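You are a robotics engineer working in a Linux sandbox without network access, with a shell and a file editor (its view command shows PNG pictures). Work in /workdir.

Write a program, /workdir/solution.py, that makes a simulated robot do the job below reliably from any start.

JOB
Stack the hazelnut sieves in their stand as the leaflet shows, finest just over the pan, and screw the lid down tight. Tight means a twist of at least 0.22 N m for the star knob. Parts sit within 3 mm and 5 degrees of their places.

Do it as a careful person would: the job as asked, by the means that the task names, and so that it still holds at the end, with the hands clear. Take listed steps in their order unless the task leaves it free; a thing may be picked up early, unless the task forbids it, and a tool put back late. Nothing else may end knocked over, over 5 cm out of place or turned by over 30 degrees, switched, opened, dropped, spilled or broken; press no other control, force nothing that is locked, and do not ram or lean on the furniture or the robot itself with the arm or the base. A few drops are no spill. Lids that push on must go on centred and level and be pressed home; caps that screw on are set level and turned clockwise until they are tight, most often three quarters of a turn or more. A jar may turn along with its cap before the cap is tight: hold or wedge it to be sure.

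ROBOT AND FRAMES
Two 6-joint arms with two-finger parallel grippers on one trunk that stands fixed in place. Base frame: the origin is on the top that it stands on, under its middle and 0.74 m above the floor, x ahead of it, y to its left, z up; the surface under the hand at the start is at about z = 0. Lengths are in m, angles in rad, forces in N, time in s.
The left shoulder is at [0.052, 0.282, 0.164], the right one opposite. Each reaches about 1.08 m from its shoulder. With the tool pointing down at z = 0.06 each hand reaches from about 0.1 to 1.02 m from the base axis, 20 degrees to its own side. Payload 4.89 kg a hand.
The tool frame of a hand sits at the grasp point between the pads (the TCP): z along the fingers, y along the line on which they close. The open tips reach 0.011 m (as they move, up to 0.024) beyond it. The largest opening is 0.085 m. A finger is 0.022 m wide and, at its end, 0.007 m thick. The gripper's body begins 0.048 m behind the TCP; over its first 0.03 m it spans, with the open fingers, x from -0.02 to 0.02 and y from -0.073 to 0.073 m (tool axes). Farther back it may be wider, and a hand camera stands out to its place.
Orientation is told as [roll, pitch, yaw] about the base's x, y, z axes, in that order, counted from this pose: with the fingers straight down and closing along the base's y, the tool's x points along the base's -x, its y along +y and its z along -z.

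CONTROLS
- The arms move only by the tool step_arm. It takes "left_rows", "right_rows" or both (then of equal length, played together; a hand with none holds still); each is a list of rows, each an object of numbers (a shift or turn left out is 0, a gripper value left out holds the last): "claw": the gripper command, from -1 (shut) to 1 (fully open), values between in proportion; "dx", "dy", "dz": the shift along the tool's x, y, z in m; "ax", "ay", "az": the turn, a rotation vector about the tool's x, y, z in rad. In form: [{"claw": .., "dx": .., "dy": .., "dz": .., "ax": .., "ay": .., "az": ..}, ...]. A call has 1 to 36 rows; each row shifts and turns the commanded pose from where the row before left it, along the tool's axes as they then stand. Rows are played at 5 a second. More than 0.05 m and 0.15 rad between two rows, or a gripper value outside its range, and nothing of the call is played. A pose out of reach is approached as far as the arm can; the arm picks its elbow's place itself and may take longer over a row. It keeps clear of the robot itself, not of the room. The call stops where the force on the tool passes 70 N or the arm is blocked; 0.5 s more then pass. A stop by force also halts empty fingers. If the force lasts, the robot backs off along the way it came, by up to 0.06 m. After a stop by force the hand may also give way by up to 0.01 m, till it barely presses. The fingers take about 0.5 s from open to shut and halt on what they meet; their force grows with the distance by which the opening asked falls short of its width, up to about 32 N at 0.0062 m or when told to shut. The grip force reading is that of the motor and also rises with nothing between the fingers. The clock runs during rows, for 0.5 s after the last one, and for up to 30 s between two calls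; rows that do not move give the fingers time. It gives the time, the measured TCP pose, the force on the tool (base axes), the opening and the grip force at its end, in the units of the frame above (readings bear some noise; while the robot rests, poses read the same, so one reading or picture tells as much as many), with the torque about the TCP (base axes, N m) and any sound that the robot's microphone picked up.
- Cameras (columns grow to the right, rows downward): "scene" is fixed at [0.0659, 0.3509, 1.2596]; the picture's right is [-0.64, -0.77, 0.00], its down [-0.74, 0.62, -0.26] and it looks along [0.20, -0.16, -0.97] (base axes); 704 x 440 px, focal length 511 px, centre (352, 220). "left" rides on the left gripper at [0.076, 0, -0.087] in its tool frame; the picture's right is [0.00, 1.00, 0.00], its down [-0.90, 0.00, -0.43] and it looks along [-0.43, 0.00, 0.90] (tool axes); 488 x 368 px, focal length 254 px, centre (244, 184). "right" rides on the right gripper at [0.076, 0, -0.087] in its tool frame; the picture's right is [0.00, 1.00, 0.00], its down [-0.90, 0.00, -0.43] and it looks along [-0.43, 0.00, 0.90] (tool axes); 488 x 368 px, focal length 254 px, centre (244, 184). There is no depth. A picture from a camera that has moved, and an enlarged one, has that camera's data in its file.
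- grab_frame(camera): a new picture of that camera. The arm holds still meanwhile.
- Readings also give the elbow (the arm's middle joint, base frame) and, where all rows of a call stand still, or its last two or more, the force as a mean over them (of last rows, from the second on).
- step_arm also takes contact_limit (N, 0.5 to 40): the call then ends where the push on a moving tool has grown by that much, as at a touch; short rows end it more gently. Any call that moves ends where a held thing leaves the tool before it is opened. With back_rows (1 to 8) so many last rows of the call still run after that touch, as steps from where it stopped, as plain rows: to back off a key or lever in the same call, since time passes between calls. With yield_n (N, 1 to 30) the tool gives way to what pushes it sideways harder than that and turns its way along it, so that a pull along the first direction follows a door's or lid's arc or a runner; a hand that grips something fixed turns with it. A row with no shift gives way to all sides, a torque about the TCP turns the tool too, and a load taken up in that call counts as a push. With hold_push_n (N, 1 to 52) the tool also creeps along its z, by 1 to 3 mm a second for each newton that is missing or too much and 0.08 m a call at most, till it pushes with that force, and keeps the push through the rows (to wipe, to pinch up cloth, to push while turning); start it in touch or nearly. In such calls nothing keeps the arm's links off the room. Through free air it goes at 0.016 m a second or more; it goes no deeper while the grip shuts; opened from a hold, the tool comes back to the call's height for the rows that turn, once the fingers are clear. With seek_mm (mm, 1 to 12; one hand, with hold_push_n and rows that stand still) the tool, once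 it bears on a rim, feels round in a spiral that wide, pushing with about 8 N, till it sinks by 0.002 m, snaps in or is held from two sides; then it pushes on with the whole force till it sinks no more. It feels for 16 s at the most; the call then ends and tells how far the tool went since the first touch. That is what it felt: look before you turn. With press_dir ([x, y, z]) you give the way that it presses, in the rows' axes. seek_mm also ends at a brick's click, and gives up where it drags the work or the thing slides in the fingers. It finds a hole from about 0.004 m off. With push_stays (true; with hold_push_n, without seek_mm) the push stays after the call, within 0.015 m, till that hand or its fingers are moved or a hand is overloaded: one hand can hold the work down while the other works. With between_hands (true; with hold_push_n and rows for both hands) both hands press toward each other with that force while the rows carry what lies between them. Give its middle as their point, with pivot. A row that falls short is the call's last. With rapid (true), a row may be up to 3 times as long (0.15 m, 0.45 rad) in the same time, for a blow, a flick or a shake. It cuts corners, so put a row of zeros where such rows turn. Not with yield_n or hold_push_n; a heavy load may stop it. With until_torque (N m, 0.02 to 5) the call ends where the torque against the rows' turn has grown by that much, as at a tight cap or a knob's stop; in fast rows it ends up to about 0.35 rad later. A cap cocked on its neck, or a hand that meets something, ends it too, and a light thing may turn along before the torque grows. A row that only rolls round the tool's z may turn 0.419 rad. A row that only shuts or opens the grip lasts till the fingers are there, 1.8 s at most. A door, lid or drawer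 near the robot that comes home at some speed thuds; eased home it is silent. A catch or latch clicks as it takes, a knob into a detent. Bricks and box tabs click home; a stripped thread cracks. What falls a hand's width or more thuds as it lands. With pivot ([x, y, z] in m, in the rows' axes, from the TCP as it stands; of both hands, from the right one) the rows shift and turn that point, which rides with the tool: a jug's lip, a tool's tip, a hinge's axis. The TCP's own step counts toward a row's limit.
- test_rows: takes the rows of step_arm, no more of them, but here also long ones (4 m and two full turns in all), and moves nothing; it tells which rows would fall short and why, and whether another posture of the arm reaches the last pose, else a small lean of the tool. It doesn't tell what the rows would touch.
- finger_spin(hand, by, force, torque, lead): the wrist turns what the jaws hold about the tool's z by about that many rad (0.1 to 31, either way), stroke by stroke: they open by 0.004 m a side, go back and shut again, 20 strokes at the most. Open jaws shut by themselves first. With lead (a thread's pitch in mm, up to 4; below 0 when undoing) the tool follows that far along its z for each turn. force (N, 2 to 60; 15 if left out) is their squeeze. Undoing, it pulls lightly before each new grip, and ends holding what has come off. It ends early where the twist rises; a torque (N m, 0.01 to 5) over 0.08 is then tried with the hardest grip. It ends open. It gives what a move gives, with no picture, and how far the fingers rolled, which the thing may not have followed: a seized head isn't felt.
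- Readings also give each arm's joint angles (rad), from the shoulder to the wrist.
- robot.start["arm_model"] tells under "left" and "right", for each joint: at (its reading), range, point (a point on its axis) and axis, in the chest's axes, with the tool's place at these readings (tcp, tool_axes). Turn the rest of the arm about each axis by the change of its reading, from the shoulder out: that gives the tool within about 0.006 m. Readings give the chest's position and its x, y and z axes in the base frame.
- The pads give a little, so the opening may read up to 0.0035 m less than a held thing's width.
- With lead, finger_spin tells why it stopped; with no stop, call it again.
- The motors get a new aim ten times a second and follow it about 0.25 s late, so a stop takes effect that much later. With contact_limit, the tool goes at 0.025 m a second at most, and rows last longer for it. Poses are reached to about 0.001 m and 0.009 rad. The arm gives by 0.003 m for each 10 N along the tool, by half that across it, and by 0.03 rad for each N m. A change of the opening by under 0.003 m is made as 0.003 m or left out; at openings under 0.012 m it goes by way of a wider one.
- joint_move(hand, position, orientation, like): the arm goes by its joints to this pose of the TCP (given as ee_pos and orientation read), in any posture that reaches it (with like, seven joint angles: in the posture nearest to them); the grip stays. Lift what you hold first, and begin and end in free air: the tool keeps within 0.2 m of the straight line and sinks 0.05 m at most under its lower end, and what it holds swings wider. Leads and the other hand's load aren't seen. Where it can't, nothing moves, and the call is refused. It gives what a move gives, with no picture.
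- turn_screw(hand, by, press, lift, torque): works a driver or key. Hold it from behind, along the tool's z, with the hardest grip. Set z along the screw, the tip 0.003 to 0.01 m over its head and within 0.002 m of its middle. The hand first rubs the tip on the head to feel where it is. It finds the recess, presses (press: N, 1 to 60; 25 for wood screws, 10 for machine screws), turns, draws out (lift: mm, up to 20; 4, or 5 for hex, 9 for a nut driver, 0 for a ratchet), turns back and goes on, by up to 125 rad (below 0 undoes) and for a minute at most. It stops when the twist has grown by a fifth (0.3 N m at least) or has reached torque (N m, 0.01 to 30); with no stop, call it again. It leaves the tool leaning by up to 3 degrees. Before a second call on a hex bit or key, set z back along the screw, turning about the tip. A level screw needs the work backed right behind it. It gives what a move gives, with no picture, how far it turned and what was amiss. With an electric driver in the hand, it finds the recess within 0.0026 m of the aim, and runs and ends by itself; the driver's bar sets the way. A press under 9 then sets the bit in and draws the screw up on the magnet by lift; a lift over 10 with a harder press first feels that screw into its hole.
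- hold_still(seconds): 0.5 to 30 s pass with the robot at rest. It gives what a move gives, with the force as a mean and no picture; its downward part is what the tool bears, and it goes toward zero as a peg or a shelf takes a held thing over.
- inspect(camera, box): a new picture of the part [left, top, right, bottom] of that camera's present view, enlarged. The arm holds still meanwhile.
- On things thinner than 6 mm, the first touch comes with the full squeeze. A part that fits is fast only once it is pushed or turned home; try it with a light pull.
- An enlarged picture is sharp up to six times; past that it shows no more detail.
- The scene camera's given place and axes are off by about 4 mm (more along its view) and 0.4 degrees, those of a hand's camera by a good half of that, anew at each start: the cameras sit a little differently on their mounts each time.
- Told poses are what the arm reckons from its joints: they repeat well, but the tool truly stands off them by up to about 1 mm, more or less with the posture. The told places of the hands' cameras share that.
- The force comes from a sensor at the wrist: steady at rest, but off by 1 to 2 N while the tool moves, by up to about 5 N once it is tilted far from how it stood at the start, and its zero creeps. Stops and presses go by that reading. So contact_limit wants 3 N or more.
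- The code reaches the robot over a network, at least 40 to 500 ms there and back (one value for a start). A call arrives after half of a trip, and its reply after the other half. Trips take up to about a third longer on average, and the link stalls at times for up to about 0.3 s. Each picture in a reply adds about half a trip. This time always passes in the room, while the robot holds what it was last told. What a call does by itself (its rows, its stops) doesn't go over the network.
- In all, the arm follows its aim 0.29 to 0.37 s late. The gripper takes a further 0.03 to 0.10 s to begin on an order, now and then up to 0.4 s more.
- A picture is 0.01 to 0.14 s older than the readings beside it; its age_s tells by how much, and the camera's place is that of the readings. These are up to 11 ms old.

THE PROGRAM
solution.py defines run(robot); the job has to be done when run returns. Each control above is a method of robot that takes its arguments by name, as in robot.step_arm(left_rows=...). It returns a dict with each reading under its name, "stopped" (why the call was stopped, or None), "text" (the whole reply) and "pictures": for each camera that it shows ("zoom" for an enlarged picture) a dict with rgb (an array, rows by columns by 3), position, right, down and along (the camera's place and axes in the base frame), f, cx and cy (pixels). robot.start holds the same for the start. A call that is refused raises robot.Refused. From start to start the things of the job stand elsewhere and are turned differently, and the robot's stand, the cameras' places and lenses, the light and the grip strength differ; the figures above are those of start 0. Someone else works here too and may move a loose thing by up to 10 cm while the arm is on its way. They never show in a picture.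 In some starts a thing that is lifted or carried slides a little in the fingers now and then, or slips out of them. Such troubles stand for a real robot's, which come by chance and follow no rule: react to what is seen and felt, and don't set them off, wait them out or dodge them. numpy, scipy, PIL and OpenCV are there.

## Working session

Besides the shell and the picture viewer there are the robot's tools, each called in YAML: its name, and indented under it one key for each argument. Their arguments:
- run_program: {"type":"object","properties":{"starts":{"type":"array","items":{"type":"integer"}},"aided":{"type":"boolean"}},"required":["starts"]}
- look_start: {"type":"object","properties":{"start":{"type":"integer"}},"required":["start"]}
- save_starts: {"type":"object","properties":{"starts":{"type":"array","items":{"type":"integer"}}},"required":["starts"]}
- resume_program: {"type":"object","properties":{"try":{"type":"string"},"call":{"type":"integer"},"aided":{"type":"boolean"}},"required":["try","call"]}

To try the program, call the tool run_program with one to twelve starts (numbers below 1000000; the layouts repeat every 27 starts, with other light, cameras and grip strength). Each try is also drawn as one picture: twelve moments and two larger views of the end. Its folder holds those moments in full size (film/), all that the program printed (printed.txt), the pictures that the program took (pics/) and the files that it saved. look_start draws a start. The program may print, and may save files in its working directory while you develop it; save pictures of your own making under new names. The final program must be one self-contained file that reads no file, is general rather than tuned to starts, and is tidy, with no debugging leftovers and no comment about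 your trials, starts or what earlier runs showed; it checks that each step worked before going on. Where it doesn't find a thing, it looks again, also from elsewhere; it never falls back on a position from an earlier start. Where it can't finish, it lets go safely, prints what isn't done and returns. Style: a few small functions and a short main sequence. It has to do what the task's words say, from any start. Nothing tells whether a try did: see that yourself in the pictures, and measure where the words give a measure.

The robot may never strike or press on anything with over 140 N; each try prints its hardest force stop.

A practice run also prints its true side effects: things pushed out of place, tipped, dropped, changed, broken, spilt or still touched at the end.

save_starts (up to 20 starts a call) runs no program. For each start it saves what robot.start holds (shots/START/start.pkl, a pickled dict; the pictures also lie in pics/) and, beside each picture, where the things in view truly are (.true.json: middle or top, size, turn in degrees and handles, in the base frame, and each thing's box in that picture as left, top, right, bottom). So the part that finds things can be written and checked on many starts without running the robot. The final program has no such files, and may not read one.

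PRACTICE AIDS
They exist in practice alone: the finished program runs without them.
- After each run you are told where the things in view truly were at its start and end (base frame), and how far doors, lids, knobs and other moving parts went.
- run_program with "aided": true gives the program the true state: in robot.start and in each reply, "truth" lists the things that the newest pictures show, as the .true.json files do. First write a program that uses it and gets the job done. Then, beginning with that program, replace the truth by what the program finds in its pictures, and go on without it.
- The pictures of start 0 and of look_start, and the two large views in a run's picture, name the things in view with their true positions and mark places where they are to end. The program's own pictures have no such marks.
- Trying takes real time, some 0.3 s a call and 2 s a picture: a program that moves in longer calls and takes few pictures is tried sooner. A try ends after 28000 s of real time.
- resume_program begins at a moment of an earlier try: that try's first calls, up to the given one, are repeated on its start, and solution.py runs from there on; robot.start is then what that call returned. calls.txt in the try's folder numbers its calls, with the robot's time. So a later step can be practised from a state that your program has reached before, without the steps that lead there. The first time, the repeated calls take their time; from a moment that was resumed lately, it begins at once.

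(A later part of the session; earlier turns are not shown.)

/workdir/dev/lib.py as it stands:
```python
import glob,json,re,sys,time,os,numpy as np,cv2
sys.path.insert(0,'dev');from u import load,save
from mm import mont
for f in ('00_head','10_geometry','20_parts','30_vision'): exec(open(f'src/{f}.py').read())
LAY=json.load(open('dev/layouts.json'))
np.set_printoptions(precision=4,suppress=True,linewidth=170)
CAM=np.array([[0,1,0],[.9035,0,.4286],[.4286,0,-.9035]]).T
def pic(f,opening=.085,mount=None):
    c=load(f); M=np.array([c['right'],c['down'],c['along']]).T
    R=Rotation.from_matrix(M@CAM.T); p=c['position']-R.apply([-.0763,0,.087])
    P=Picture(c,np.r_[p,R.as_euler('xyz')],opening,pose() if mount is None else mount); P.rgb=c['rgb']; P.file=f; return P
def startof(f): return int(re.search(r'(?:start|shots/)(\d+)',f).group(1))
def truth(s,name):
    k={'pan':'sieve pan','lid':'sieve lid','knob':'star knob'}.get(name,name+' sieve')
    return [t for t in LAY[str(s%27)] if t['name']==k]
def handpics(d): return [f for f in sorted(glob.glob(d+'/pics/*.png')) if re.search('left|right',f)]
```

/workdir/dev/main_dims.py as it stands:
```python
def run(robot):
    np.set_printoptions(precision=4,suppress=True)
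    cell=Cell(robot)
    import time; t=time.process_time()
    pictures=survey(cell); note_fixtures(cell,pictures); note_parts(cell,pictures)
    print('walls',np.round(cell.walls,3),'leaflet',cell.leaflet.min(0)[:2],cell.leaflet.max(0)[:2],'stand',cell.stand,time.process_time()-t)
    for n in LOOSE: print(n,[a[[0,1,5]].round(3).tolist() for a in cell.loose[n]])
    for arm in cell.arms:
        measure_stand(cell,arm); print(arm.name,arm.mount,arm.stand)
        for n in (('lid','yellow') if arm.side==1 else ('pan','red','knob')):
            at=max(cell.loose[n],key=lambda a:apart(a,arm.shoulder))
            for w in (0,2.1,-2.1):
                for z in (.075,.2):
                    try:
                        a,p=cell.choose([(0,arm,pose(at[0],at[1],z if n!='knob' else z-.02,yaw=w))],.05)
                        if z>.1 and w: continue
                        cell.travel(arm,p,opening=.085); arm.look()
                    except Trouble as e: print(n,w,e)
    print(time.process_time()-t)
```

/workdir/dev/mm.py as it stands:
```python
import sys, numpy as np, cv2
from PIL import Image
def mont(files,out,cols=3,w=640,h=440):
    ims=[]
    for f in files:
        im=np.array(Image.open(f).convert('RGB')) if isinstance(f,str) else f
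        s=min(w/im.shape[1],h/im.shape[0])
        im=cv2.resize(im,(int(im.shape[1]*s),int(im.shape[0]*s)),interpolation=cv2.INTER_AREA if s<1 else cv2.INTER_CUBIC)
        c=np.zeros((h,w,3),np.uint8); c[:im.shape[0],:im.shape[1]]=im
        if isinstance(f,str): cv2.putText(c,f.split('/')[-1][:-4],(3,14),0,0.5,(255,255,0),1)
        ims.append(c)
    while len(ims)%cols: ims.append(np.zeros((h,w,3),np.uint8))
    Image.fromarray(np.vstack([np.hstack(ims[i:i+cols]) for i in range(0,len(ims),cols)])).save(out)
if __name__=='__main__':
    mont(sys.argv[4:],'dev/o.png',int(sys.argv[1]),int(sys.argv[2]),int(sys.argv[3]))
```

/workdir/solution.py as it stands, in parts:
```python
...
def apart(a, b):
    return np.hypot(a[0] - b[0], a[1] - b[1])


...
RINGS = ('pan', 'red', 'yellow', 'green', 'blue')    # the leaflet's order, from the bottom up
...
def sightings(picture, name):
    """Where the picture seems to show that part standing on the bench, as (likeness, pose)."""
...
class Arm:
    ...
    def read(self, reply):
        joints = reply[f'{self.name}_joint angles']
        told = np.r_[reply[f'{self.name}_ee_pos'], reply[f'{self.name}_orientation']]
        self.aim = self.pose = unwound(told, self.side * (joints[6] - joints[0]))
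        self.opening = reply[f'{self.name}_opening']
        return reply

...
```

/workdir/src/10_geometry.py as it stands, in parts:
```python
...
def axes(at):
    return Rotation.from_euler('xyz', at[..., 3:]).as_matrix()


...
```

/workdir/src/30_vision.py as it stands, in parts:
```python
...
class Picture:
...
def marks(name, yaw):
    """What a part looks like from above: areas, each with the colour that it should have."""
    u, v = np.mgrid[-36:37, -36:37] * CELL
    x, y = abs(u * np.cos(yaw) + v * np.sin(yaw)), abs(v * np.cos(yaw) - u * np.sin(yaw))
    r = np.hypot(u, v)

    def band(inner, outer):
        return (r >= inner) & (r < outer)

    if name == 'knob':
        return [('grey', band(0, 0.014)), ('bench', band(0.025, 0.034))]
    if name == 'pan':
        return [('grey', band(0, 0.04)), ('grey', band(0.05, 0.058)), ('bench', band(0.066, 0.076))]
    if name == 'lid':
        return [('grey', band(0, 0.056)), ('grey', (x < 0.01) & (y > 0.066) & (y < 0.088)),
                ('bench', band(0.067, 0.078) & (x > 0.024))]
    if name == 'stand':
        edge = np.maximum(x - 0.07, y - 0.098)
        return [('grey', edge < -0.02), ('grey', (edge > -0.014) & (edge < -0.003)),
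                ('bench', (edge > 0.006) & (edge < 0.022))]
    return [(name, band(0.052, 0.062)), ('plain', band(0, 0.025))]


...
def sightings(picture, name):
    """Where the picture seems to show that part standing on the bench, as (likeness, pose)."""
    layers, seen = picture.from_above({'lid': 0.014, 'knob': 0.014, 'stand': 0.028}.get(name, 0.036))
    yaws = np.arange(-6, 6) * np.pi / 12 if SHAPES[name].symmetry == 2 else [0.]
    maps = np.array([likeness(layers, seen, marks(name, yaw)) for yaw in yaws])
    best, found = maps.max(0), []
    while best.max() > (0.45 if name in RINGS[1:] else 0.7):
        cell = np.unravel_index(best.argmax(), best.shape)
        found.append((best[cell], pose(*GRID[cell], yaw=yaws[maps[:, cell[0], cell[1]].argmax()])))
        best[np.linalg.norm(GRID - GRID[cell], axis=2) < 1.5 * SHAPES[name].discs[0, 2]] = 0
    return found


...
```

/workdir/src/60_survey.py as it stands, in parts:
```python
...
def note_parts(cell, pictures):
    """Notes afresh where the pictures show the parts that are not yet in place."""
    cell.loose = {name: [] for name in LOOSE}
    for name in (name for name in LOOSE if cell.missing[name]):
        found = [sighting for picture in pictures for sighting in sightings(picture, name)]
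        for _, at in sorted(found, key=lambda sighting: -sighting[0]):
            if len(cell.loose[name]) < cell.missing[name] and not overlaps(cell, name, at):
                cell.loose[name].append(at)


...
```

run_program:
  starts: [39,40,41,43,49,53]
  aided: true

```text
start 39: the program crashed; ended at 34 s after 19 calls; force stops 0; side effects: none; picture: runs/019_start39/film.png
truly, at the start (base frame, m): sieve pan middle [0.393, -0.217, 0.02], turned 97.0 degrees; red sieve middle [0.581, -0.114, 0.02], turned -73.0 degrees; yellow sieve middle [0.233, 0.401, 0.02], turned 176.0 degrees; green sieve middle [0.208, 0.055, 0.02], turned -105.0 degrees; blue sieve middle [0.22, 0.227, 0.02], turned -117.0 degrees; sieve lid middle [0.434, 0.234, 0.019], turned 120.0 degrees; star knob middle [0.543, -0.321, 0.01], turned -127.0 degrees; star knob middle [0.14, -0.231, 0.01], turned -168.0 degrees; leaflet middle [0.668, 0.401, 0.133], turned -91.0 degrees
truly, at the end (base frame, m): sieve pan middle [0.393, -0.217, 0.02], turned 97.0 degrees; red sieve middle [0.581, -0.114, 0.02], turned -73.0 degrees; yellow sieve middle [0.233, 0.401, 0.02], turned 176.0 degrees; green sieve middle [0.208, 0.055, 0.02], turned -105.0 degrees; blue sieve middle [0.22, 0.227, 0.02], turned -117.0 degrees; sieve lid middle [0.434, 0.234, 0.019], turned 120.0 degrees; star knob middle [0.543, -0.321, 0.01], turned -127.0 degrees; star knob middle [0.14, -0.231, 0.01], turned -168.0 degrees
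walls [ 0.862 -0.608  0.824] leaflet [0.592 0.202] [0.816 0.778] stand [ 0.3799  0.0729  0.      0.      0.     -0.0022] 5.188458166
red [[0.576, -0.106, 0.0]]
yellow [[0.236, 0.394, 0.0]]
green [[0.208, 0.058, 0.0]]
blue [[0.22, 0.23, 0.0]]
lid [[0.428, 0.246, 0.524]]
pan [[0.396, -0.214, 0.0]]
knob [[0.144, -0.23, 0.0], [0.024, 0.502, 0.0]]
left [ 0.0031 -0.0033 -0.0008  0.0004 -0.0007  0.0017] [0.3806 0.0685 0.     0.     0.     0.0054]
Traceback (most recent call last):
  File "solution.py", line 607, in run
    a,p=cell.choose([(0,arm,pose(at[0],at[1],z if n!='knob' else z-.02,yaw=w))],.05)
        ~~~~~~~~~~~^^^^^^^^^^^^^^^^^^^^^^^^^^^^^^^^^^^^^^^^^^^^^^^^^^^^^^^^^^^^^^^^^
  File "solution.py", line 512, in choose
    costs += crowding(room) + 0.1 * abs(swing) + 100 * (room < 0.004)
numpy._core._exceptions._UFuncOutputCastingError: Cannot cast ufunc 'add' output from dtype('float64') to dtype('int64') with casting rule 'same_kind'

start 40: the program crashed; ended at 39 s after 19 calls; force stops 0; side effects: none; picture: runs/019_start40/film.png
truly, at the start (base frame, m): sieve pan middle [0.504, -0.392, 0.02], turned -72.0 degrees; red sieve middle [0.5, -0.046, 0.02], turned 47.0 degrees; yellow sieve middle [0.34, 0.486, 0.02], turned 83.0 degrees; green sieve middle [0.144, -0.024, 0.02], turned 96.0 degrees; blue sieve middle [0.193, 0.203, 0.02], turned -124.0 degrees; sieve lid middle [0.436, 0.226, 0.019], turned 73.0 degrees; star knob middle [0.055, -0.223, 0.01], turned 27.0 degrees; star knob middle [0.343, -0.221, 0.01], turned 49.0 degrees; leaflet middle [0.645, 0.344, 0.133], turned -88.0 degrees
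truly, at the end (base frame, m): sieve pan middle [0.504, -0.392, 0.02], turned -72.0 degrees; red sieve middle [0.5, -0.046, 0.02], turned 47.0 degrees; yellow sieve middle [0.34, 0.486, 0.02], turned 83.0 degrees; green sieve middle [0.144, -0.024, 0.02], turned 96.0 degrees; blue sieve middle [0.193, 0.203, 0.02], turned -124.0 degrees; sieve lid middle [0.436, 0.226, 0.019], turned 73.0 degrees; star knob middle [0.055, -0.223, 0.01], turned 27.0 degrees; star knob middle [0.343, -0.221, 0.01], turned 49.0 degrees
walls [ 0.814 -0.66   0.768] leaflet [0.56 0.17] [0.752 0.714] stand [0.3294 0.0257 0.     0.     0.     0.0042] 5.341919877
red [[0.496, -0.034, 0.0]]
yellow [[0.34, 0.478, 0.0]]
green [[0.148, -0.014, 0.0]]
blue [[0.2, 0.194, 0.0]]
lid [[0.436, 0.23, -0.262]]
pan [[0.508, -0.394, 0.0]]
knob [[0.348, -0.222, 0.0], [0.056, -0.218, 0.0]]
left [ 0.0017 -0.0003  0.0051 -0.0012 -0.0001  0.0005] [ 0.3287  0.0205  0.      0.      0.     -0.0014]
Traceback (most recent call last):
  File "solution.py", line 607, in run
    a,p=cell.choose([(0,arm,pose(at[0],at[1],z if n!='knob' else z-.02,yaw=w))],.05)
        ~~~~~~~~~~~^^^^^^^^^^^^^^^^^^^^^^^^^^^^^^^^^^^^^^^^^^^^^^^^^^^^^^^^^^^^^^^^^
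  File "solution.py", line 512, in choose
    costs += crowding(room) + 0.1 * abs(swing) + 100 * (room < 0.004)
numpy._core._exceptions._UFuncOutputCastingError: Cannot cast ufunc 'add' output from dtype('float64') to dtype('int64') with casting rule 'same_kind'

start 41: the program crashed; ended at 36 s after 19 calls; force stops 0; side effects: none; picture: runs/019_start41/film.png
truly, at the start (base frame, m): sieve pan middle [0.553, -0.419, 0.02], turned 65.0 degrees; red sieve middle [0.5, -0.092, 0.02], turned 118.0 degrees; yellow sieve middle [0.244, 0.432, 0.02], turned 178.0 degrees; green sieve middle [0.236, -0.193, 0.02], turned 172.0 degrees; blue sieve middle [0.143, 0.177, 0.02], turned -79.0 degrees; sieve lid middle [0.401, 0.222, 0.019], turned 64.0 degrees; star knob middle [0.209, -0.075, 0.01], turned 5.0 degrees; star knob middle [0.312, -0.335, 0.01], turned 15.0 degrees; leaflet middle [0.651, 0.397, 0.133], turned -94.0 degrees
truly, at the end (base frame, m): sieve pan middle [0.553, -0.419, 0.02], turned 65.0 degrees; red sieve middle [0.5, -0.092, 0.02], turned 118.0 degrees; yellow sieve middle [0.244, 0.432, 0.02], turned 178.0 degrees; green sieve middle [0.236, -0.193, 0.02], turned 172.0 degrees; blue sieve middle [0.143, 0.177, 0.02], turned -79.0 degrees; sieve lid middle [0.401, 0.222, 0.019], turned 64.0 degrees; star knob middle [0.209, -0.075, 0.01], turned 5.0 degrees; star knob middle [0.312, -0.335, 0.01], turned 15.0 degrees
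walls [ 0.81  -0.668  0.768] leaflet [0.56  0.202] [0.752 0.714] stand [ 0.3278  0.0169  0.      0.      0.     -0.0019] 5.032812274
red [[0.5, -0.09, 0.0]]
yellow [[0.244, 0.422, 0.0]]
green [[0.236, -0.194, 0.0]]
blue [[0.144, 0.174, 0.0]]
lid [[0.4, 0.218, -0.524]]
pan [[0.552, -0.426, 0.0]]
knob [[0.204, -0.074, 0.0], [0.308, -0.338, 0.0]]
left [-0.0006 -0.0006 -0.0022  0.0002 -0.0015  0.0001] [0.3312 0.0196 0.     0.     0.     0.0039]
Traceback (most recent call last):
  File "solution.py", line 607, in run
    a,p=cell.choose([(0,arm,pose(at[0],at[1],z if n!='knob' else z-.02,yaw=w))],.05)
        ~~~~~~~~~~~^^^^^^^^^^^^^^^^^^^^^^^^^^^^^^^^^^^^^^^^^^^^^^^^^^^^^^^^^^^^^^^^^
  File "solution.py", line 512, in choose
    costs += crowding(room) + 0.1 * abs(swing) + 100 * (room < 0.004)
numpy._core._exceptions._UFuncOutputCastingError: Cannot cast ufunc 'add' output from dtype('float64') to dtype('int64') with casting rule 'same_kind'

start 43: the program crashed; ended at 39 s after 19 calls; force stops 0; side effects: none; picture: runs/019_start43/film.png
truly, at the start (base frame, m): sieve pan middle [0.401, -0.401, 0.02], turned 33.0 degrees; red sieve middle [0.515, -0.101, 0.02], turned 149.0 degrees; yellow sieve middle [0.392, 0.4, 0.02], turned 110.0 degrees; blue sieve middle [0.209, 0.134, 0.02], turned -135.0 degrees; sieve lid middle [0.412, 0.142, 0.019], turned 117.0 degrees; star knob middle [0.298, -0.2, 0.01], turned -171.0 degrees; star knob middle [0.308, -0.262, 0.01], turned -97.0 degrees; leaflet middle [0.66, 0.252, 0.133], turned -90.0 degrees
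truly, at the end (base frame, m): sieve pan middle [0.401, -0.401, 0.02], turned 33.0 degrees; red sieve middle [0.515, -0.101, 0.02], turned 149.0 degrees; yellow sieve middle [0.392, 0.4, 0.02], turned 110.0 degrees; green sieve middle [0.065, -0.242, 0.02], turned 52.0 degrees; blue sieve middle [0.209, 0.134, 0.02], turned -135.0 degrees; sieve lid middle [0.412, 0.142, 0.019], turned 117.0 degrees; star knob middle [0.298, -0.2, 0.01], turned -171.0 degrees; star knob middle [0.308, -0.262, 0.01], turned -97.0 degrees
walls [ 0.81  -0.76   0.668] leaflet [0.592 0.042] [0.752 0.618] stand [ 0.3292 -0.0802  0.      0.      0.      0.0185] 5.324109594
red [[0.516, -0.098, 0.0]]
yellow [[0.392, 0.386, 0.0]]
green [[0.068, -0.246, 0.0]]
blue [[0.212, 0.122, 0.0]]
lid [[0.412, 0.134, 0.524]]
pan [[0.4, -0.406, 0.0]]
knob [[0.308, -0.266, 0.0], [-0.04, -0.346, 0.0]]
left [ 0.0009 -0.0009  0.0013 -0.0017 -0.001   0.0005] [ 0.329  -0.0814  0.      0.      0.      0.003 ]
Traceback (most recent call last):
  File "solution.py", line 607, in run
    a,p=cell.choose([(0,arm,pose(at[0],at[1],z if n!='knob' else z-.02,yaw=w))],.05)
        ~~~~~~~~~~~^^^^^^^^^^^^^^^^^^^^^^^^^^^^^^^^^^^^^^^^^^^^^^^^^^^^^^^^^^^^^^^^^
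  File "solution.py", line 512, in choose
    costs += crowding(room) + 0.1 * abs(swing) + 100 * (room < 0.004)
numpy._core._exceptions._UFuncOutputCastingError: Cannot cast ufunc 'add' output from dtype('float64') to dtype('int64') with casting rule 'same_kind'

start 49: the program crashed; ended at 42 s after 19 calls; force stops 0; side effects: none; picture: runs/019_start49/film.png
truly, at the start (base frame, m): sieve pan middle [0.557, -0.259, 0.02], turned -100.0 degrees; red sieve middle [0.517, -0.017, 0.02], turned -177.0 degrees; yellow sieve middle [0.442, 0.614, 0.02], turned 34.0 degrees; green sieve middle [0.244, -0.066, 0.02], turned 46.0 degrees; blue sieve middle [0.257, 0.389, 0.02], turned -139.0 degrees; sieve lid middle [0.514, 0.292, 0.019], turned -93.0 degrees; star knob middle [0.097, -0.144, 0.01], turned 41.0 degrees; leaflet middle [0.707, 0.483, 0.133], turned -91.0 degrees
truly, at the end (base frame, m): sieve pan middle [0.557, -0.259, 0.02], turned -100.0 degrees; red sieve middle [0.517, -0.017, 0.02], turned -177.0 degrees; yellow sieve middle [0.442, 0.614, 0.02], turned 34.0 degrees; green sieve middle [0.244, -0.066, 0.02], turned 46.0 degrees; blue sieve middle [0.257, 0.389, 0.02], turned -139.0 degrees; sieve lid middle [0.514, 0.292, 0.019], turned -93.0 degrees; star knob middle [0.253, 0.088, 0.01], turned 109.0 degrees
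walls [ 0.862 -0.516  0.872] leaflet [0.624 0.298] [0.816 0.81 ] stand [0.3793 0.1711 0.     0.     0.     0.0017] 5.333903693
red [[0.516, -0.014, 0.0]]
yellow [[0.444, 0.606, 0.0]]
green [[0.248, -0.058, 0.0]]
blue [[0.26, 0.378, 0.0]]
lid [[0.516, 0.294, 0.0]]
pan [[0.56, -0.262, 0.0]]
knob [[0.252, 0.086, 0.0], [0.1, -0.146, 0.0]]
left [ 0.0014 -0.0011  0.0023 -0.0011 -0.0031  0.0025] [0.3808 0.1703 0.     0.     0.     0.0075]
Traceback (most recent call last):
  File "solution.py", line 607, in run
    a,p=cell.choose([(0,arm,pose(at[0],at[1],z if n!='knob' else z-.02,yaw=w))],.05)
        ~~~~~~~~~~~^^^^^^^^^^^^^^^^^^^^^^^^^^^^^^^^^^^^^^^^^^^^^^^^^^^^^^^^^^^^^^^^^
  File "solution.py", line 512, in choose
    costs += crowding(room) + 0.1 * abs(swing) + 100 * (room < 0.004)
numpy._core._exceptions._UFuncOutputCastingError: Cannot cast ufunc 'add' output from dtype('float64') to dtype('int64') with casting rule 'same_kind'

start 53: the program crashed; ended at 41 s after 19 calls; force stops 0; side effects: none; picture: runs/019_start53/film.png
truly, at the start (base frame, m): sieve pan middle [0.631, -0.09, 0.02], turned 149.0 degrees; red sieve middle [0.618, 0.134, 0.02], turned -79.0 degrees; yellow sieve middle [0.269, 0.336, 0.02], turned -80.0 degrees; green sieve middle [0.186, -0.1, 0.02], turned 141.0 degrees; blue sieve middle [0.247, 0.146, 0.02], turned 47.0 degrees; sieve lid middle [0.369, 0.534, 0.019], turned 157.0 degrees; star knob middle [0.356, -0.054, 0.01], turned 29.0 degrees; star knob middle [0.337, -0.293, 0.01], turned 130.0 degrees; leaflet middle [0.622, 0.564, 0.133], turned -91.0 degrees
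truly, at the end (base frame, m): sieve pan middle [0.631, -0.09, 0.02], turned 149.0 degrees; red sieve middle [0.618, 0.134, 0.02], turned -79.0 degrees; yellow sieve middle [0.269, 0.336, 0.02], turned -80.0 degrees; green sieve middle [0.186, -0.1, 0.02], turned 141.0 degrees; blue sieve middle [0.247, 0.146, 0.02], turned 47.0 degrees; sieve lid middle [0.369, 0.534, 0.019], turned 157.0 degrees; star knob middle [0.356, -0.054, 0.01], turned 29.0 degrees; star knob middle [0.337, -0.293, 0.01], turned 130.0 degrees
walls [ 0.862 -0.512  0.876] leaflet [0.56  0.362] [0.816 0.842] stand [ 0.3795  0.1689  0.      0.      0.     -0.0084] 5.274409801
red [[0.616, 0.13, 0.0]]
yellow [[0.268, 0.33, 0.0]]
green [[0.188, -0.098, 0.0]]
blue [[0.244, 0.142, 0.0]]
lid [[0.368, 0.534, 1.047]]
pan [[0.632, -0.094, 0.0]]
knob [[0.352, -0.05, 0.0], [0.336, -0.294, 0.0]]
left [-0.0022  0.0008 -0.0008 -0.0032 -0.001   0.0026] [0.3791 0.171  0.     0.     0.     0.0017]
Traceback (most recent call last):
  File "solution.py", line 607, in run
    a,p=cell.choose([(0,arm,pose(at[0],at[1],z if n!='knob' else z-.02,yaw=w))],.05)
        ~~~~~~~~~~~^^^^^^^^^^^^^^^^^^^^^^^^^^^^^^^^^^^^^^^^^^^^^^^^^^^^^^^^^^^^^^^^^
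  File "solution.py", line 512, in choose
    costs += crowding(room) + 0.1 * abs(swing) + 100 * (room < 0.004)
numpy._core._exceptions._UFuncOutputCastingError: Cannot cast ufunc 'add' output from dtype('float64') to dtype('int64') with casting rule 'same_kind'
```

```bash
cd /workdir; for d in runs/019*; do echo $d; grep -vE '^(red|yellow|green|blue|lid|pan|knob) \[\[' $d/printed.txt | cut -c1-200; done
```

```text
runs/019_start39
walls [ 0.862 -0.608  0.824] leaflet [0.592 0.202] [0.816 0.778] stand [ 0.3799  0.0729  0.      0.      0.     -0.0022] 5.188458166
left [ 0.0031 -0.0033 -0.0008  0.0004 -0.0007  0.0017] [0.3806 0.0685 0.     0.     0.     0.0054]
Traceback (most recent call last):
  File "solution.py", line 607, in run
    a,p=cell.choose([(0,arm,pose(at[0],at[1],z if n!='knob' else z-.02,yaw=w))],.05)
        ~~~~~~~~~~~^^^^^^^^^^^^^^^^^^^^^^^^^^^^^^^^^^^^^^^^^^^^^^^^^^^^^^^^^^^^^^^^^
  File "solution.py", line 512, in choose
    costs += crowding(room) + 0.1 * abs(swing) + 100 * (room < 0.004)
numpy._core._exceptions._UFuncOutputCastingError: Cannot cast ufunc 'add' output from dtype('float64') to dtype('int64') with casting rule 'same_kind'
runs/019_start40
walls [ 0.814 -0.66   0.768] leaflet [0.56 0.17] [0.752 0.714] stand [0.3294 0.0257 0.     0.     0.     0.0042] 5.341919877
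left [ 0.0017 -0.0003  0.0051 -0.0012 -0.0001  0.0005] [ 0.3287  0.0205  0.      0.      0.     -0.0014]
Traceback (most recent call last):
  File "solution.py", line 607, in run
    a,p=cell.choose([(0,arm,pose(at[0],at[1],z if n!='knob' else z-.02,yaw=w))],.05)
        ~~~~~~~~~~~^^^^^^^^^^^^^^^^^^^^^^^^^^^^^^^^^^^^^^^^^^^^^^^^^^^^^^^^^^^^^^^^^
  File "solution.py", line 512, in choose
    costs += crowding(room) + 0.1 * abs(swing) + 100 * (room < 0.004)
numpy._core._exceptions._UFuncOutputCastingError: Cannot cast ufunc 'add' output from dtype('float64') to dtype('int64') with casting rule 'same_kind'
runs/019_start41
walls [ 0.81  -0.668  0.768] leaflet [0.56  0.202] [0.752 0.714] stand [ 0.3278  0.0169  0.      0.      0.     -0.0019] 5.032812274
left [-0.0006 -0.0006 -0.0022  0.0002 -0.0015  0.0001] [0.3312 0.0196 0.     0.     0.     0.0039]
Traceback (most recent call last):
  File "solution.py", line 607, in run
    a,p=cell.choose([(0,arm,pose(at[0],at[1],z if n!='knob' else z-.02,yaw=w))],.05)
        ~~~~~~~~~~~^^^^^^^^^^^^^^^^^^^^^^^^^^^^^^^^^^^^^^^^^^^^^^^^^^^^^^^^^^^^^^^^^
  File "solution.py", line 512, in choose
    costs += crowding(room) + 0.1 * abs(swing) + 100 * (room < 0.004)
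numpy._core._exceptions._UFuncOutputCastingError: Cannot cast ufunc 'add' output from dtype('float64') to dtype('int64') with casting rule 'same_kind'
runs/019_start43
walls [ 0.81  -0.76   0.668] leaflet [0.592 0.042] [0.752 0.618] stand [ 0.3292 -0.0802  0.      0.      0.      0.0185] 5.324109594
left [ 0.0009 -0.0009  0.0013 -0.0017 -0.001   0.0005] [ 0.329  -0.0814  0.      0.      0.      0.003 ]
Traceback (most recent call last):
  File "solution.py", line 607, in run
    a,p=cell.choose([(0,arm,pose(at[0],at[1],z if n!='knob' else z-.02,yaw=w))],.05)
        ~~~~~~~~~~~^^^^^^^^^^^^^^^^^^^^^^^^^^^^^^^^^^^^^^^^^^^^^^^^^^^^^^^^^^^^^^^^^
  File "solution.py", line 512, in choose
    costs += crowding(room) + 0.1 * abs(swing) + 100 * (room < 0.004)
numpy._core._exceptions._UFuncOutputCastingError: Cannot cast ufunc 'add' output from dtype('float64') to dtype('int64') with casting rule 'same_kind'
runs/019_start49
walls [ 0.862 -0.516  0.872] leaflet [0.624 0.298] [0.816 0.81 ] stand [0.3793 0.1711 0.     0.     0.     0.0017] 5.333903693
left [ 0.0014 -0.0011  0.0023 -0.0011 -0.0031  0.0025] [0.3808 0.1703 0.     0.     0.     0.0075]
Traceback (most recent call last):
  File "solution.py", line 607, in run
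    a,p=cell.choose([(0,arm,pose(at[0],at[1],z if n!='knob' else z-.02,yaw=w))],.05)
        ~~~~~~~~~~~^^^^^^^^^^^^^^^^^^^^^^^^^^^^^^^^^^^^^^^^^^^^^^^^^^^^^^^^^^^^^^^^^
  File "solution.py", line 512, in choose
    costs += crowding(room) + 0.1 * abs(swing) + 100 * (room < 0.004)
numpy._core._exceptions._UFuncOutputCastingError: Cannot cast ufunc 'add' output from dtype('float64') to dtype('int64') with casting rule 'same_kind'
runs/019_start53
walls [ 0.862 -0.512  0.876] leaflet [0.56  0.362] [0.816 0.842] stand [ 0.3795  0.1689  0.      0.      0.     -0.0084] 5.274409801
left [-0.0022  0.0008 -0.0008 -0.0032 -0.001   0.0026] [0.3791 0.171  0.     0.     0.     0.0017]
Traceback (most recent call last):
  File "solution.py", line 607, in run
    a,p=cell.choose([(0,arm,pose(at[0],at[1],z if n!='knob' else z-.02,yaw=w))],.05)
        ~~~~~~~~~~~^^^^^^^^^^^^^^^^^^^^^^^^^^^^^^^^^^^^^^^^^^^^^^^^^^^^^^^^^^^^^^^^^
  File "solution.py", line 512, in choose
    costs += crowding(room) + 0.1 * abs(swing) + 100 * (room < 0.004)
numpy._core._exceptions._UFuncOutputCastingError: Cannot cast ufunc 'add' output from dtype('float64') to dtype('int64') with casting rule 'same_kind'
```

```bash
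cd /workdir; sed -i 's/            costs += crowding(room)/            costs = costs + crowding(room)/' src/50_cell.py
cat > dev/t4.py <<'EOF'
exec(open('dev/lib.py').read())
for d in sorted(glob.glob('runs/019_*')):
    s=startof(d);T=[t['centre'][:2] for t in truth(s,'knob')]
    S=[(a,p) for f in handpics(d)[2:6] for a,p in sightings(pic(f),'knob')]
    print(s,[[round(float(a),2) for a,p in S if apart(p,t)<.02] for t in T],'false',[(round(float(a),2),p[:2].round(2).tolist()) for a,p in S if all(apart(p,t)>.02 for t in T) and a>.8])
EOF
python3 dev/t4.py
cat > dev/log.py <<'EOF'
import builtins as _b, traceback as _tb
np.set_printoptions(precision=4,suppress=True,linewidth=200)
_f=open('log.txt','w')
def print(*a): _b.print(*a,file=_f,flush=True)
_run=run
def run(robot):
    try: _run(robot)
    except Exception: print(_tb.format_exc()); _b.print('CRASH, see log')
EOF
cat src/*.py dev/main_dims.py dev/log.py > solution.py
```

```text
39 [[0.81], [0.9, 0.96, 0.93, 0.89]] false [(0.82, [0.02, 0.5]), (0.82, [0.39, 0.31]), (0.81, [0.39, 0.31])]
40 [[0.82, 0.87, 0.93, 0.91], [0.88, 0.99, 0.83, 0.91]] false []
41 [[0.9, 0.99, 0.97, 0.99], [0.96, 0.96, 0.92]] false []
43 [[0.7, 0.73], [0.76, 1.0, 0.9, 0.92]] false [(0.82, [0.45, 0.07]), (0.82, [0.37, 0.21]), (0.81, [0.37, 0.22]), (0.81, [0.45, 0.07]), (0.8, [0.38, 0.21])]
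49 [[0.93, 0.99, 0.96, 0.99]] false [(0.91, [0.1, -0.14]), (0.95, [0.1, -0.15]), (0.9, [0.1, -0.14]), (0.96, [0.1, -0.15]), (0.89, [0.09, 0.43])]
53 [[0.89, 0.99, 0.91, 0.94], [0.94, 0.95, 0.89]] false []
```

run_program:
  starts: [42]
  aided: true

```text
start 42: the program ran to its end; ended at 153 s after 68 calls; force stops 0; side effects: none; picture: runs/020_start42/film.png
truly, at the start (base frame, m): sieve pan middle [0.5, -0.393, 0.02], turned 178.0 degrees; red sieve middle [0.526, -0.219, 0.02], turned 31.0 degrees; yellow sieve middle [0.336, 0.525, 0.02], turned -154.0 degrees; green sieve middle [0.221, -0.214, 0.02], turned -88.0 degrees; blue sieve middle [0.248, 0.1, 0.02], turned 12.0 degrees; sieve lid middle [0.479, 0.238, 0.019], turned 80.0 degrees; star knob middle [0.36, -0.174, 0.01], turned -130.0 degrees; star knob middle [0.234, -0.008, 0.01], turned 180.0 degrees; leaflet middle [0.691, 0.296, 0.133], turned -90.0 degrees
truly, at the end (base frame, m): sieve pan middle [0.5, -0.393, 0.02], turned 178.0 degrees; red sieve middle [0.526, -0.219, 0.02], turned 31.0 degrees; yellow sieve middle [0.336, 0.525, 0.02], turned -154.0 degrees; green sieve middle [0.221, -0.214, 0.02], turned -88.0 degrees; blue sieve middle [0.248, 0.1, 0.02], turned 12.0 degrees; sieve lid middle [0.479, 0.238, 0.019], turned 80.0 degrees; star knob middle [0.36, -0.174, 0.01], turned -130.0 degrees; star knob middle [0.234, -0.008, 0.01], turned 180.0 degrees
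```

```bash
cd /workdir; cat runs/020*/log.txt
```

```text
walls [ 0.862 -0.66   0.764] leaflet [0.624 0.106] [0.816 0.714] stand [ 0.378   0.0171  0.      0.      0.     -0.0035] 5.206844294
red [[0.524, -0.222, 0.0]]
yellow [[0.34, 0.51, 0.0]]
green [[0.22, -0.214, 0.0]]
blue [[0.252, 0.094, 0.0]]
lid [[0.48, 0.234, -0.262]]
pan [[0.5, -0.394, 0.0]]
knob [[0.36, -0.174, 0.0], [0.232, -0.006, 0.0]]
left [ 0.0014 -0.001  -0.0002 -0.0012 -0.0052  0.0007] [ 0.3804  0.0189  0.      0.      0.     -0.0061]
right [-0.001  -0.0008  0.0018 -0.0016 -0.0011  0.0049] [0.3811 0.0197 0.     0.     0.     0.0071]
knob 0 no hand has room to get there
11.197605366
```

```bash
cd /workdir; python3 - <<'EOF'
s=open('src/30_vision.py').read()
s=s.replace("('bench', band(0.025, 0.034))]","('bench', band(0.024, 0.03))]").replace("(0.45 if name in RINGS[1:] else 0.7)","(0.45 if name in RINGS[1:] else 0.6)")
open('src/30_vision.py','w').write(s)
s=open('src/60_survey.py').read()
s=s.replace("""        for _, at in sorted(found, key=lambda sighting: -sighting[0]):
""","""        votes = [sum(like ** 2 for like, near in found if apart(near, at) < 0.02) for _, at in found]
        for _, (_, at) in sorted(zip(votes, found), key=lambda vote: -vote[0] - vote[1][0]):
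""")
open('src/60_survey.py','w').write(s)
EOF
cat src/*.py dev/main_dims.py dev/log.py > solution.py
```

```text
(no output)
```

run_program:
  starts: [44,45,46,47,48]
  aided: true

```text
start 44: the program ran to its end; ended at 156 s after 69 calls; force stops 0; side effects: none; picture: runs/021_start44/film.png
truly, at the start (base frame, m): sieve pan middle [0.486, -0.274, 0.02], turned 173.0 degrees; red sieve middle [0.539, -0.009, 0.02], turned -177.0 degrees; yellow sieve middle [0.344, 0.415, 0.02], turned -180.0 degrees; green sieve middle [0.073, -0.163, 0.02], turned 155.0 degrees; blue sieve middle [0.256, 0.168, 0.02], turned -73.0 degrees; sieve lid middle [0.483, 0.218, 0.019], turned -88.0 degrees; star knob middle [0.364, -0.362, 0.01], turned -66.0 degrees; star knob middle [0.22, -0.085, 0.01], turned -114.0 degrees; leaflet middle [0.7, 0.324, 0.133], turned -94.0 degrees
truly, at the end (base frame, m): sieve pan middle [0.486, -0.274, 0.02], turned 173.0 degrees; red sieve middle [0.539, -0.009, 0.02], turned -177.0 degrees; yellow sieve middle [0.344, 0.415, 0.02], turned -180.0 degrees; green sieve middle [0.073, -0.163, 0.02], turned 155.0 degrees; blue sieve middle [0.256, 0.168, 0.02], turned -73.0 degrees; sieve lid middle [0.483, 0.218, 0.019], turned -88.0 degrees; star knob middle [0.364, -0.362, 0.01], turned -66.0 degrees; star knob middle [0.22, -0.085, 0.01], turned -114.0 degrees; leaflet middle [0.7, 0.324, 0.133], turned -94.0 degrees

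start 45: the program ran to its end; ended at 167 s after 69 calls; force stops 0; side effects: none; picture: runs/021_start45/film.png
truly, at the start (base frame, m): sieve pan middle [0.323, -0.181, 0.02], turned 79.0 degrees; red sieve middle [0.521, -0.005, 0.02], turned -60.0 degrees; yellow sieve middle [0.339, 0.474, 0.02], turned -51.0 degrees; green sieve middle [0.154, -0.047, 0.02], turned -165.0 degrees; blue sieve middle [0.142, 0.219, 0.02], turned -7.0 degrees; sieve lid middle [0.411, 0.257, 0.019], turned -70.0 degrees; star knob middle [0.32, -0.334, 0.01], turned -178.0 degrees; star knob middle [0.501, -0.22, 0.01], turned -24.0 degrees; leaflet middle [0.653, 0.346, 0.133], turned -90.0 degrees
truly, at the end (base frame, m): sieve pan middle [0.323, -0.181, 0.02], turned 79.0 degrees; red sieve middle [0.521, -0.005, 0.02], turned -60.0 degrees; yellow sieve middle [0.339, 0.474, 0.02], turned -51.0 degrees; green sieve middle [0.154, -0.047, 0.02], turned -165.0 degrees; blue sieve middle [0.142, 0.219, 0.02], turned -7.0 degrees; sieve lid middle [0.411, 0.257, 0.019], turned -70.0 degrees; star knob middle [0.32, -0.334, 0.01], turned -178.0 degrees; star knob middle [0.501, -0.22, 0.01], turned -24.0 degrees; leaflet middle [0.653, 0.346, 0.133], turned -90.0 degrees

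start 46: the program ran to its end; ended at 164 s after 70 calls; force stops 0; side effects: none; picture: runs/021_start46/film.png
truly, at the start (base frame, m): sieve pan middle [0.672, -0.388, 0.02], turned 100.0 degrees; red sieve middle [0.58, -0.123, 0.02], turned 134.0 degrees; yellow sieve middle [0.29, 0.373, 0.02], turned -108.0 degrees; green sieve middle [0.238, -0.24, 0.02], turned 118.0 degrees; sieve lid middle [0.473, 0.222, 0.019], turned -111.0 degrees; star knob middle [0.413, -0.197, 0.01], turned 20.0 degrees; star knob middle [0.301, -0.378, 0.01], turned 97.0 degrees; leaflet middle [0.706, 0.293, 0.133], turned -88.0 degrees
truly, at the end (base frame, m): sieve pan middle [0.672, -0.388, 0.02], turned 100.0 degrees; red sieve middle [0.58, -0.123, 0.02], turned 134.0 degrees; yellow sieve middle [0.29, 0.373, 0.02], turned -108.0 degrees; green sieve middle [0.238, -0.24, 0.02], turned 118.0 degrees; blue sieve middle [0.246, 0.149, 0.02], turned 34.0 degrees; sieve lid middle [0.473, 0.222, 0.019], turned -111.0 degrees; star knob middle [0.413, -0.197, 0.01], turned 20.0 degrees; star knob middle [0.301, -0.378, 0.01], turned 97.0 degrees

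start 47: the program ran to its end; ended at 162 s after 67 calls; force stops 0; side effects: none; picture: runs/021_start47/film.png
truly, at the start (base frame, m): sieve pan middle [0.538, -0.262, 0.02], turned 141.0 degrees; red sieve middle [0.16, -0.028, 0.02], turned -47.0 degrees; yellow sieve middle [0.315, 0.522, 0.02], turned -96.0 degrees; green sieve middle [0.259, -0.238, 0.02], turned -27.0 degrees; blue sieve middle [0.303, 0.288, 0.02], turned -17.0 degrees; sieve lid middle [0.503, 0.249, 0.019], turned -86.0 degrees; star knob middle [0.217, -0.359, 0.01], turned -71.0 degrees; star knob middle [0.548, -0.09, 0.01], turned -146.0 degrees; leaflet middle [0.712, 0.353, 0.133], turned -89.0 degrees
truly, at the end (base frame, m): sieve pan middle [0.538, -0.262, 0.02], turned 141.0 degrees; red sieve middle [0.16, -0.028, 0.02], turned -47.0 degrees; yellow sieve middle [0.315, 0.522, 0.02], turned -96.0 degrees; green sieve middle [0.259, -0.238, 0.02], turned -27.0 degrees; blue sieve middle [0.303, 0.288, 0.02], turned -17.0 degrees; sieve lid middle [0.503, 0.249, 0.019], turned -86.0 degrees; star knob middle [0.217, -0.359, 0.01], turned -71.0 degrees; star knob middle [0.548, -0.09, 0.01], turned -146.0 degrees

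start 48: the program ran to its end; ended at 67 s after 36 calls; force stops 0; side effects: none; picture: runs/021_start48/film.png
truly, at the start (base frame, m): sieve pan middle [0.525, -0.264, 0.02], turned 107.0 degrees; red sieve middle [0.521, -0.088, 0.02], turned -150.0 degrees; yellow sieve middle [0.274, 0.363, 0.02], turned -128.0 degrees; green sieve middle [0.209, -0.074, 0.02], turned -87.0 degrees; blue sieve middle [0.194, 0.12, 0.02], turned 3.0 degrees; sieve lid middle [0.492, 0.253, 0.019], turned -113.0 degrees; star knob middle [0.301, -0.311, 0.01], turned -14.0 degrees; star knob middle [0.377, -0.166, 0.01], turned -116.0 degrees; leaflet middle [0.705, 0.39, 0.133], turned -93.0 degrees
truly, at the end (base frame, m): sieve pan middle [0.525, -0.264, 0.02], turned 107.0 degrees; red sieve middle [0.521, -0.088, 0.02], turned -150.0 degrees; yellow sieve middle [0.301, 0.268, 0.02], turned -126.0 degrees; green sieve middle [0.209, -0.074, 0.02], turned -87.0 degrees; blue sieve middle [0.194, 0.12, 0.02], turned 3.0 degrees; sieve lid middle [0.492, 0.253, 0.019], turned -113.0 degrees; star knob middle [0.301, -0.311, 0.01], turned -14.0 degrees; star knob middle [0.377, -0.166, 0.01], turned -116.0 degrees; leaflet middle [0.705, 0.39, 0.133], turned -93.0 degrees
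CRASH, see log
```

```bash
cd /workdir; cat runs/021*/log.txt | grep -vE '^(red|yellow|green|blue|lid|pan|walls) '
```

```text
knob [[0.212, -0.086, 0.0], [0.36, -0.362, 0.0]]
left [ 0.0019 -0.0006  0.0015  0.0008 -0.0035 -0.0023] [ 0.3803 -0.0308  0.      0.      0.      0.0053]
right [ 0.0004 -0.0046  0.0014 -0.0003 -0.0036  0.002 ] [ 0.3804 -0.0304  0.      0.      0.      0.0064]
11.188445082
knob [[0.324, -0.334, 0.0], [0.504, -0.222, 0.0]]
left [-0.0019  0.0023  0.0064  0.001  -0.0025 -0.0023] [0.3301 0.019  0.     0.     0.     0.0026]
right [ 0.0023 -0.0005  0.0018 -0.0031 -0.005   0.0032] [0.3301 0.0193 0.     0.     0.     0.0071]
11.020845830999999
knob [[0.412, -0.194, 0.0], [0.3, -0.378, 0.0]]
left [-0.0001 -0.0002 -0.0006 -0.0052 -0.0071  0.0068] [ 0.3798 -0.0293  0.      0.      0.      0.0132]
right [ 0.0008  0.0006  0.0007 -0.0011 -0.0008  0.0006] [ 0.3795 -0.0293  0.      0.      0.      0.0069]
10.891692375
knob [[0.216, -0.362, 0.0], [0.552, -0.094, 0.0]]
left [ 0.      0.0014  0.0005 -0.0035 -0.0053  0.0056] [0.3793 0.0705 0.     0.     0.     0.0063]
right [-0.0001 -0.0017 -0.0014 -0.0027 -0.0038  0.0021] [0.3794 0.07   0.     0.     0.     0.0007]
11.035105553000001
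knob [[0.376, -0.166, 0.0], [0.3, -0.314, 0.0]]
left [ 0.0022 -0.0017  0.0029 -0.0016 -0.0104  0.0013] [0.3804 0.0699 0.     0.     0.     0.0057]
Traceback (most recent call last):
  File "solution.py", line 619, in run
    try: _run(robot)
         ~~~~^^^^^^^
  File "solution.py", line 602, in run
    measure_stand(cell,arm); print(arm.name,arm.mount,arm.stand)
    ~~~~~~~~~~~~~^^^^^^^^^^
  File "solution.py", line 577, in measure_stand
    cell.park(cell.other(arm))
    ~~~~~~~~~^^^^^^^^^^^^^^^^^
  File "solution.py", line 498, in park
    self.travel(arm, self.parking(arm))
    ~~~~~~~~~~~^^^^^^^^^^^^^^^^^^^^^^^^
  File "solution.py", line 491, in travel
    arm.go(*best, opening=opening)
    ~~~~~~^^^^^^^^^^^^^^^^^^^^^^^^
  File "solution.py", line 348, in go
    raise Trouble(f'the {self.name} arm did not arrive: {stopped}')
<run_path>.Trouble: the left arm did not arrive: it fell short
```

```bash
cd /workdir; tail -5 runs/021_start48/calls.txt; cat > dev/t5.py <<'EOF'
exec(open('dev/lib.py').read())
for f in handpics('runs/021_start48')[-5:]:
    P=pic(f);R=Rotation.from_matrix(P.axes@CAM.T); print(f[-14:],np.r_[P.place-R.apply([-.0763,0,.087]),R.as_euler('xyz')])
EOF
python3 dev/t5.py; python3 dev/mm.py 2 700 440 $(ls runs/021_start48/film/*.png | tail -2)
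```

```text
32 62.9 s step_arm
33 62.9 s grab_frame
34 66.2 s step_arm
35 66.2 s grab_frame
36 67.2 s step_arm
s/035_left.png [ 0.4799  0.2217  0.0746  0.0002 -0.0027 -2.0995]
s/037_left.png [ 0.2771  0.354   0.0743 -0.0039 -0.0041 -0.0019]
s/040_left.png [ 0.2775  0.3538  0.2002 -0.003  -0.002   0.0048]
s/042_left.png [ 0.2769  0.3549  0.076   0.0023 -0.0003  2.1031]
s/045_left.png [ 0.2779  0.3543  0.0759 -0.0007 -0.0003  0.6043]
```

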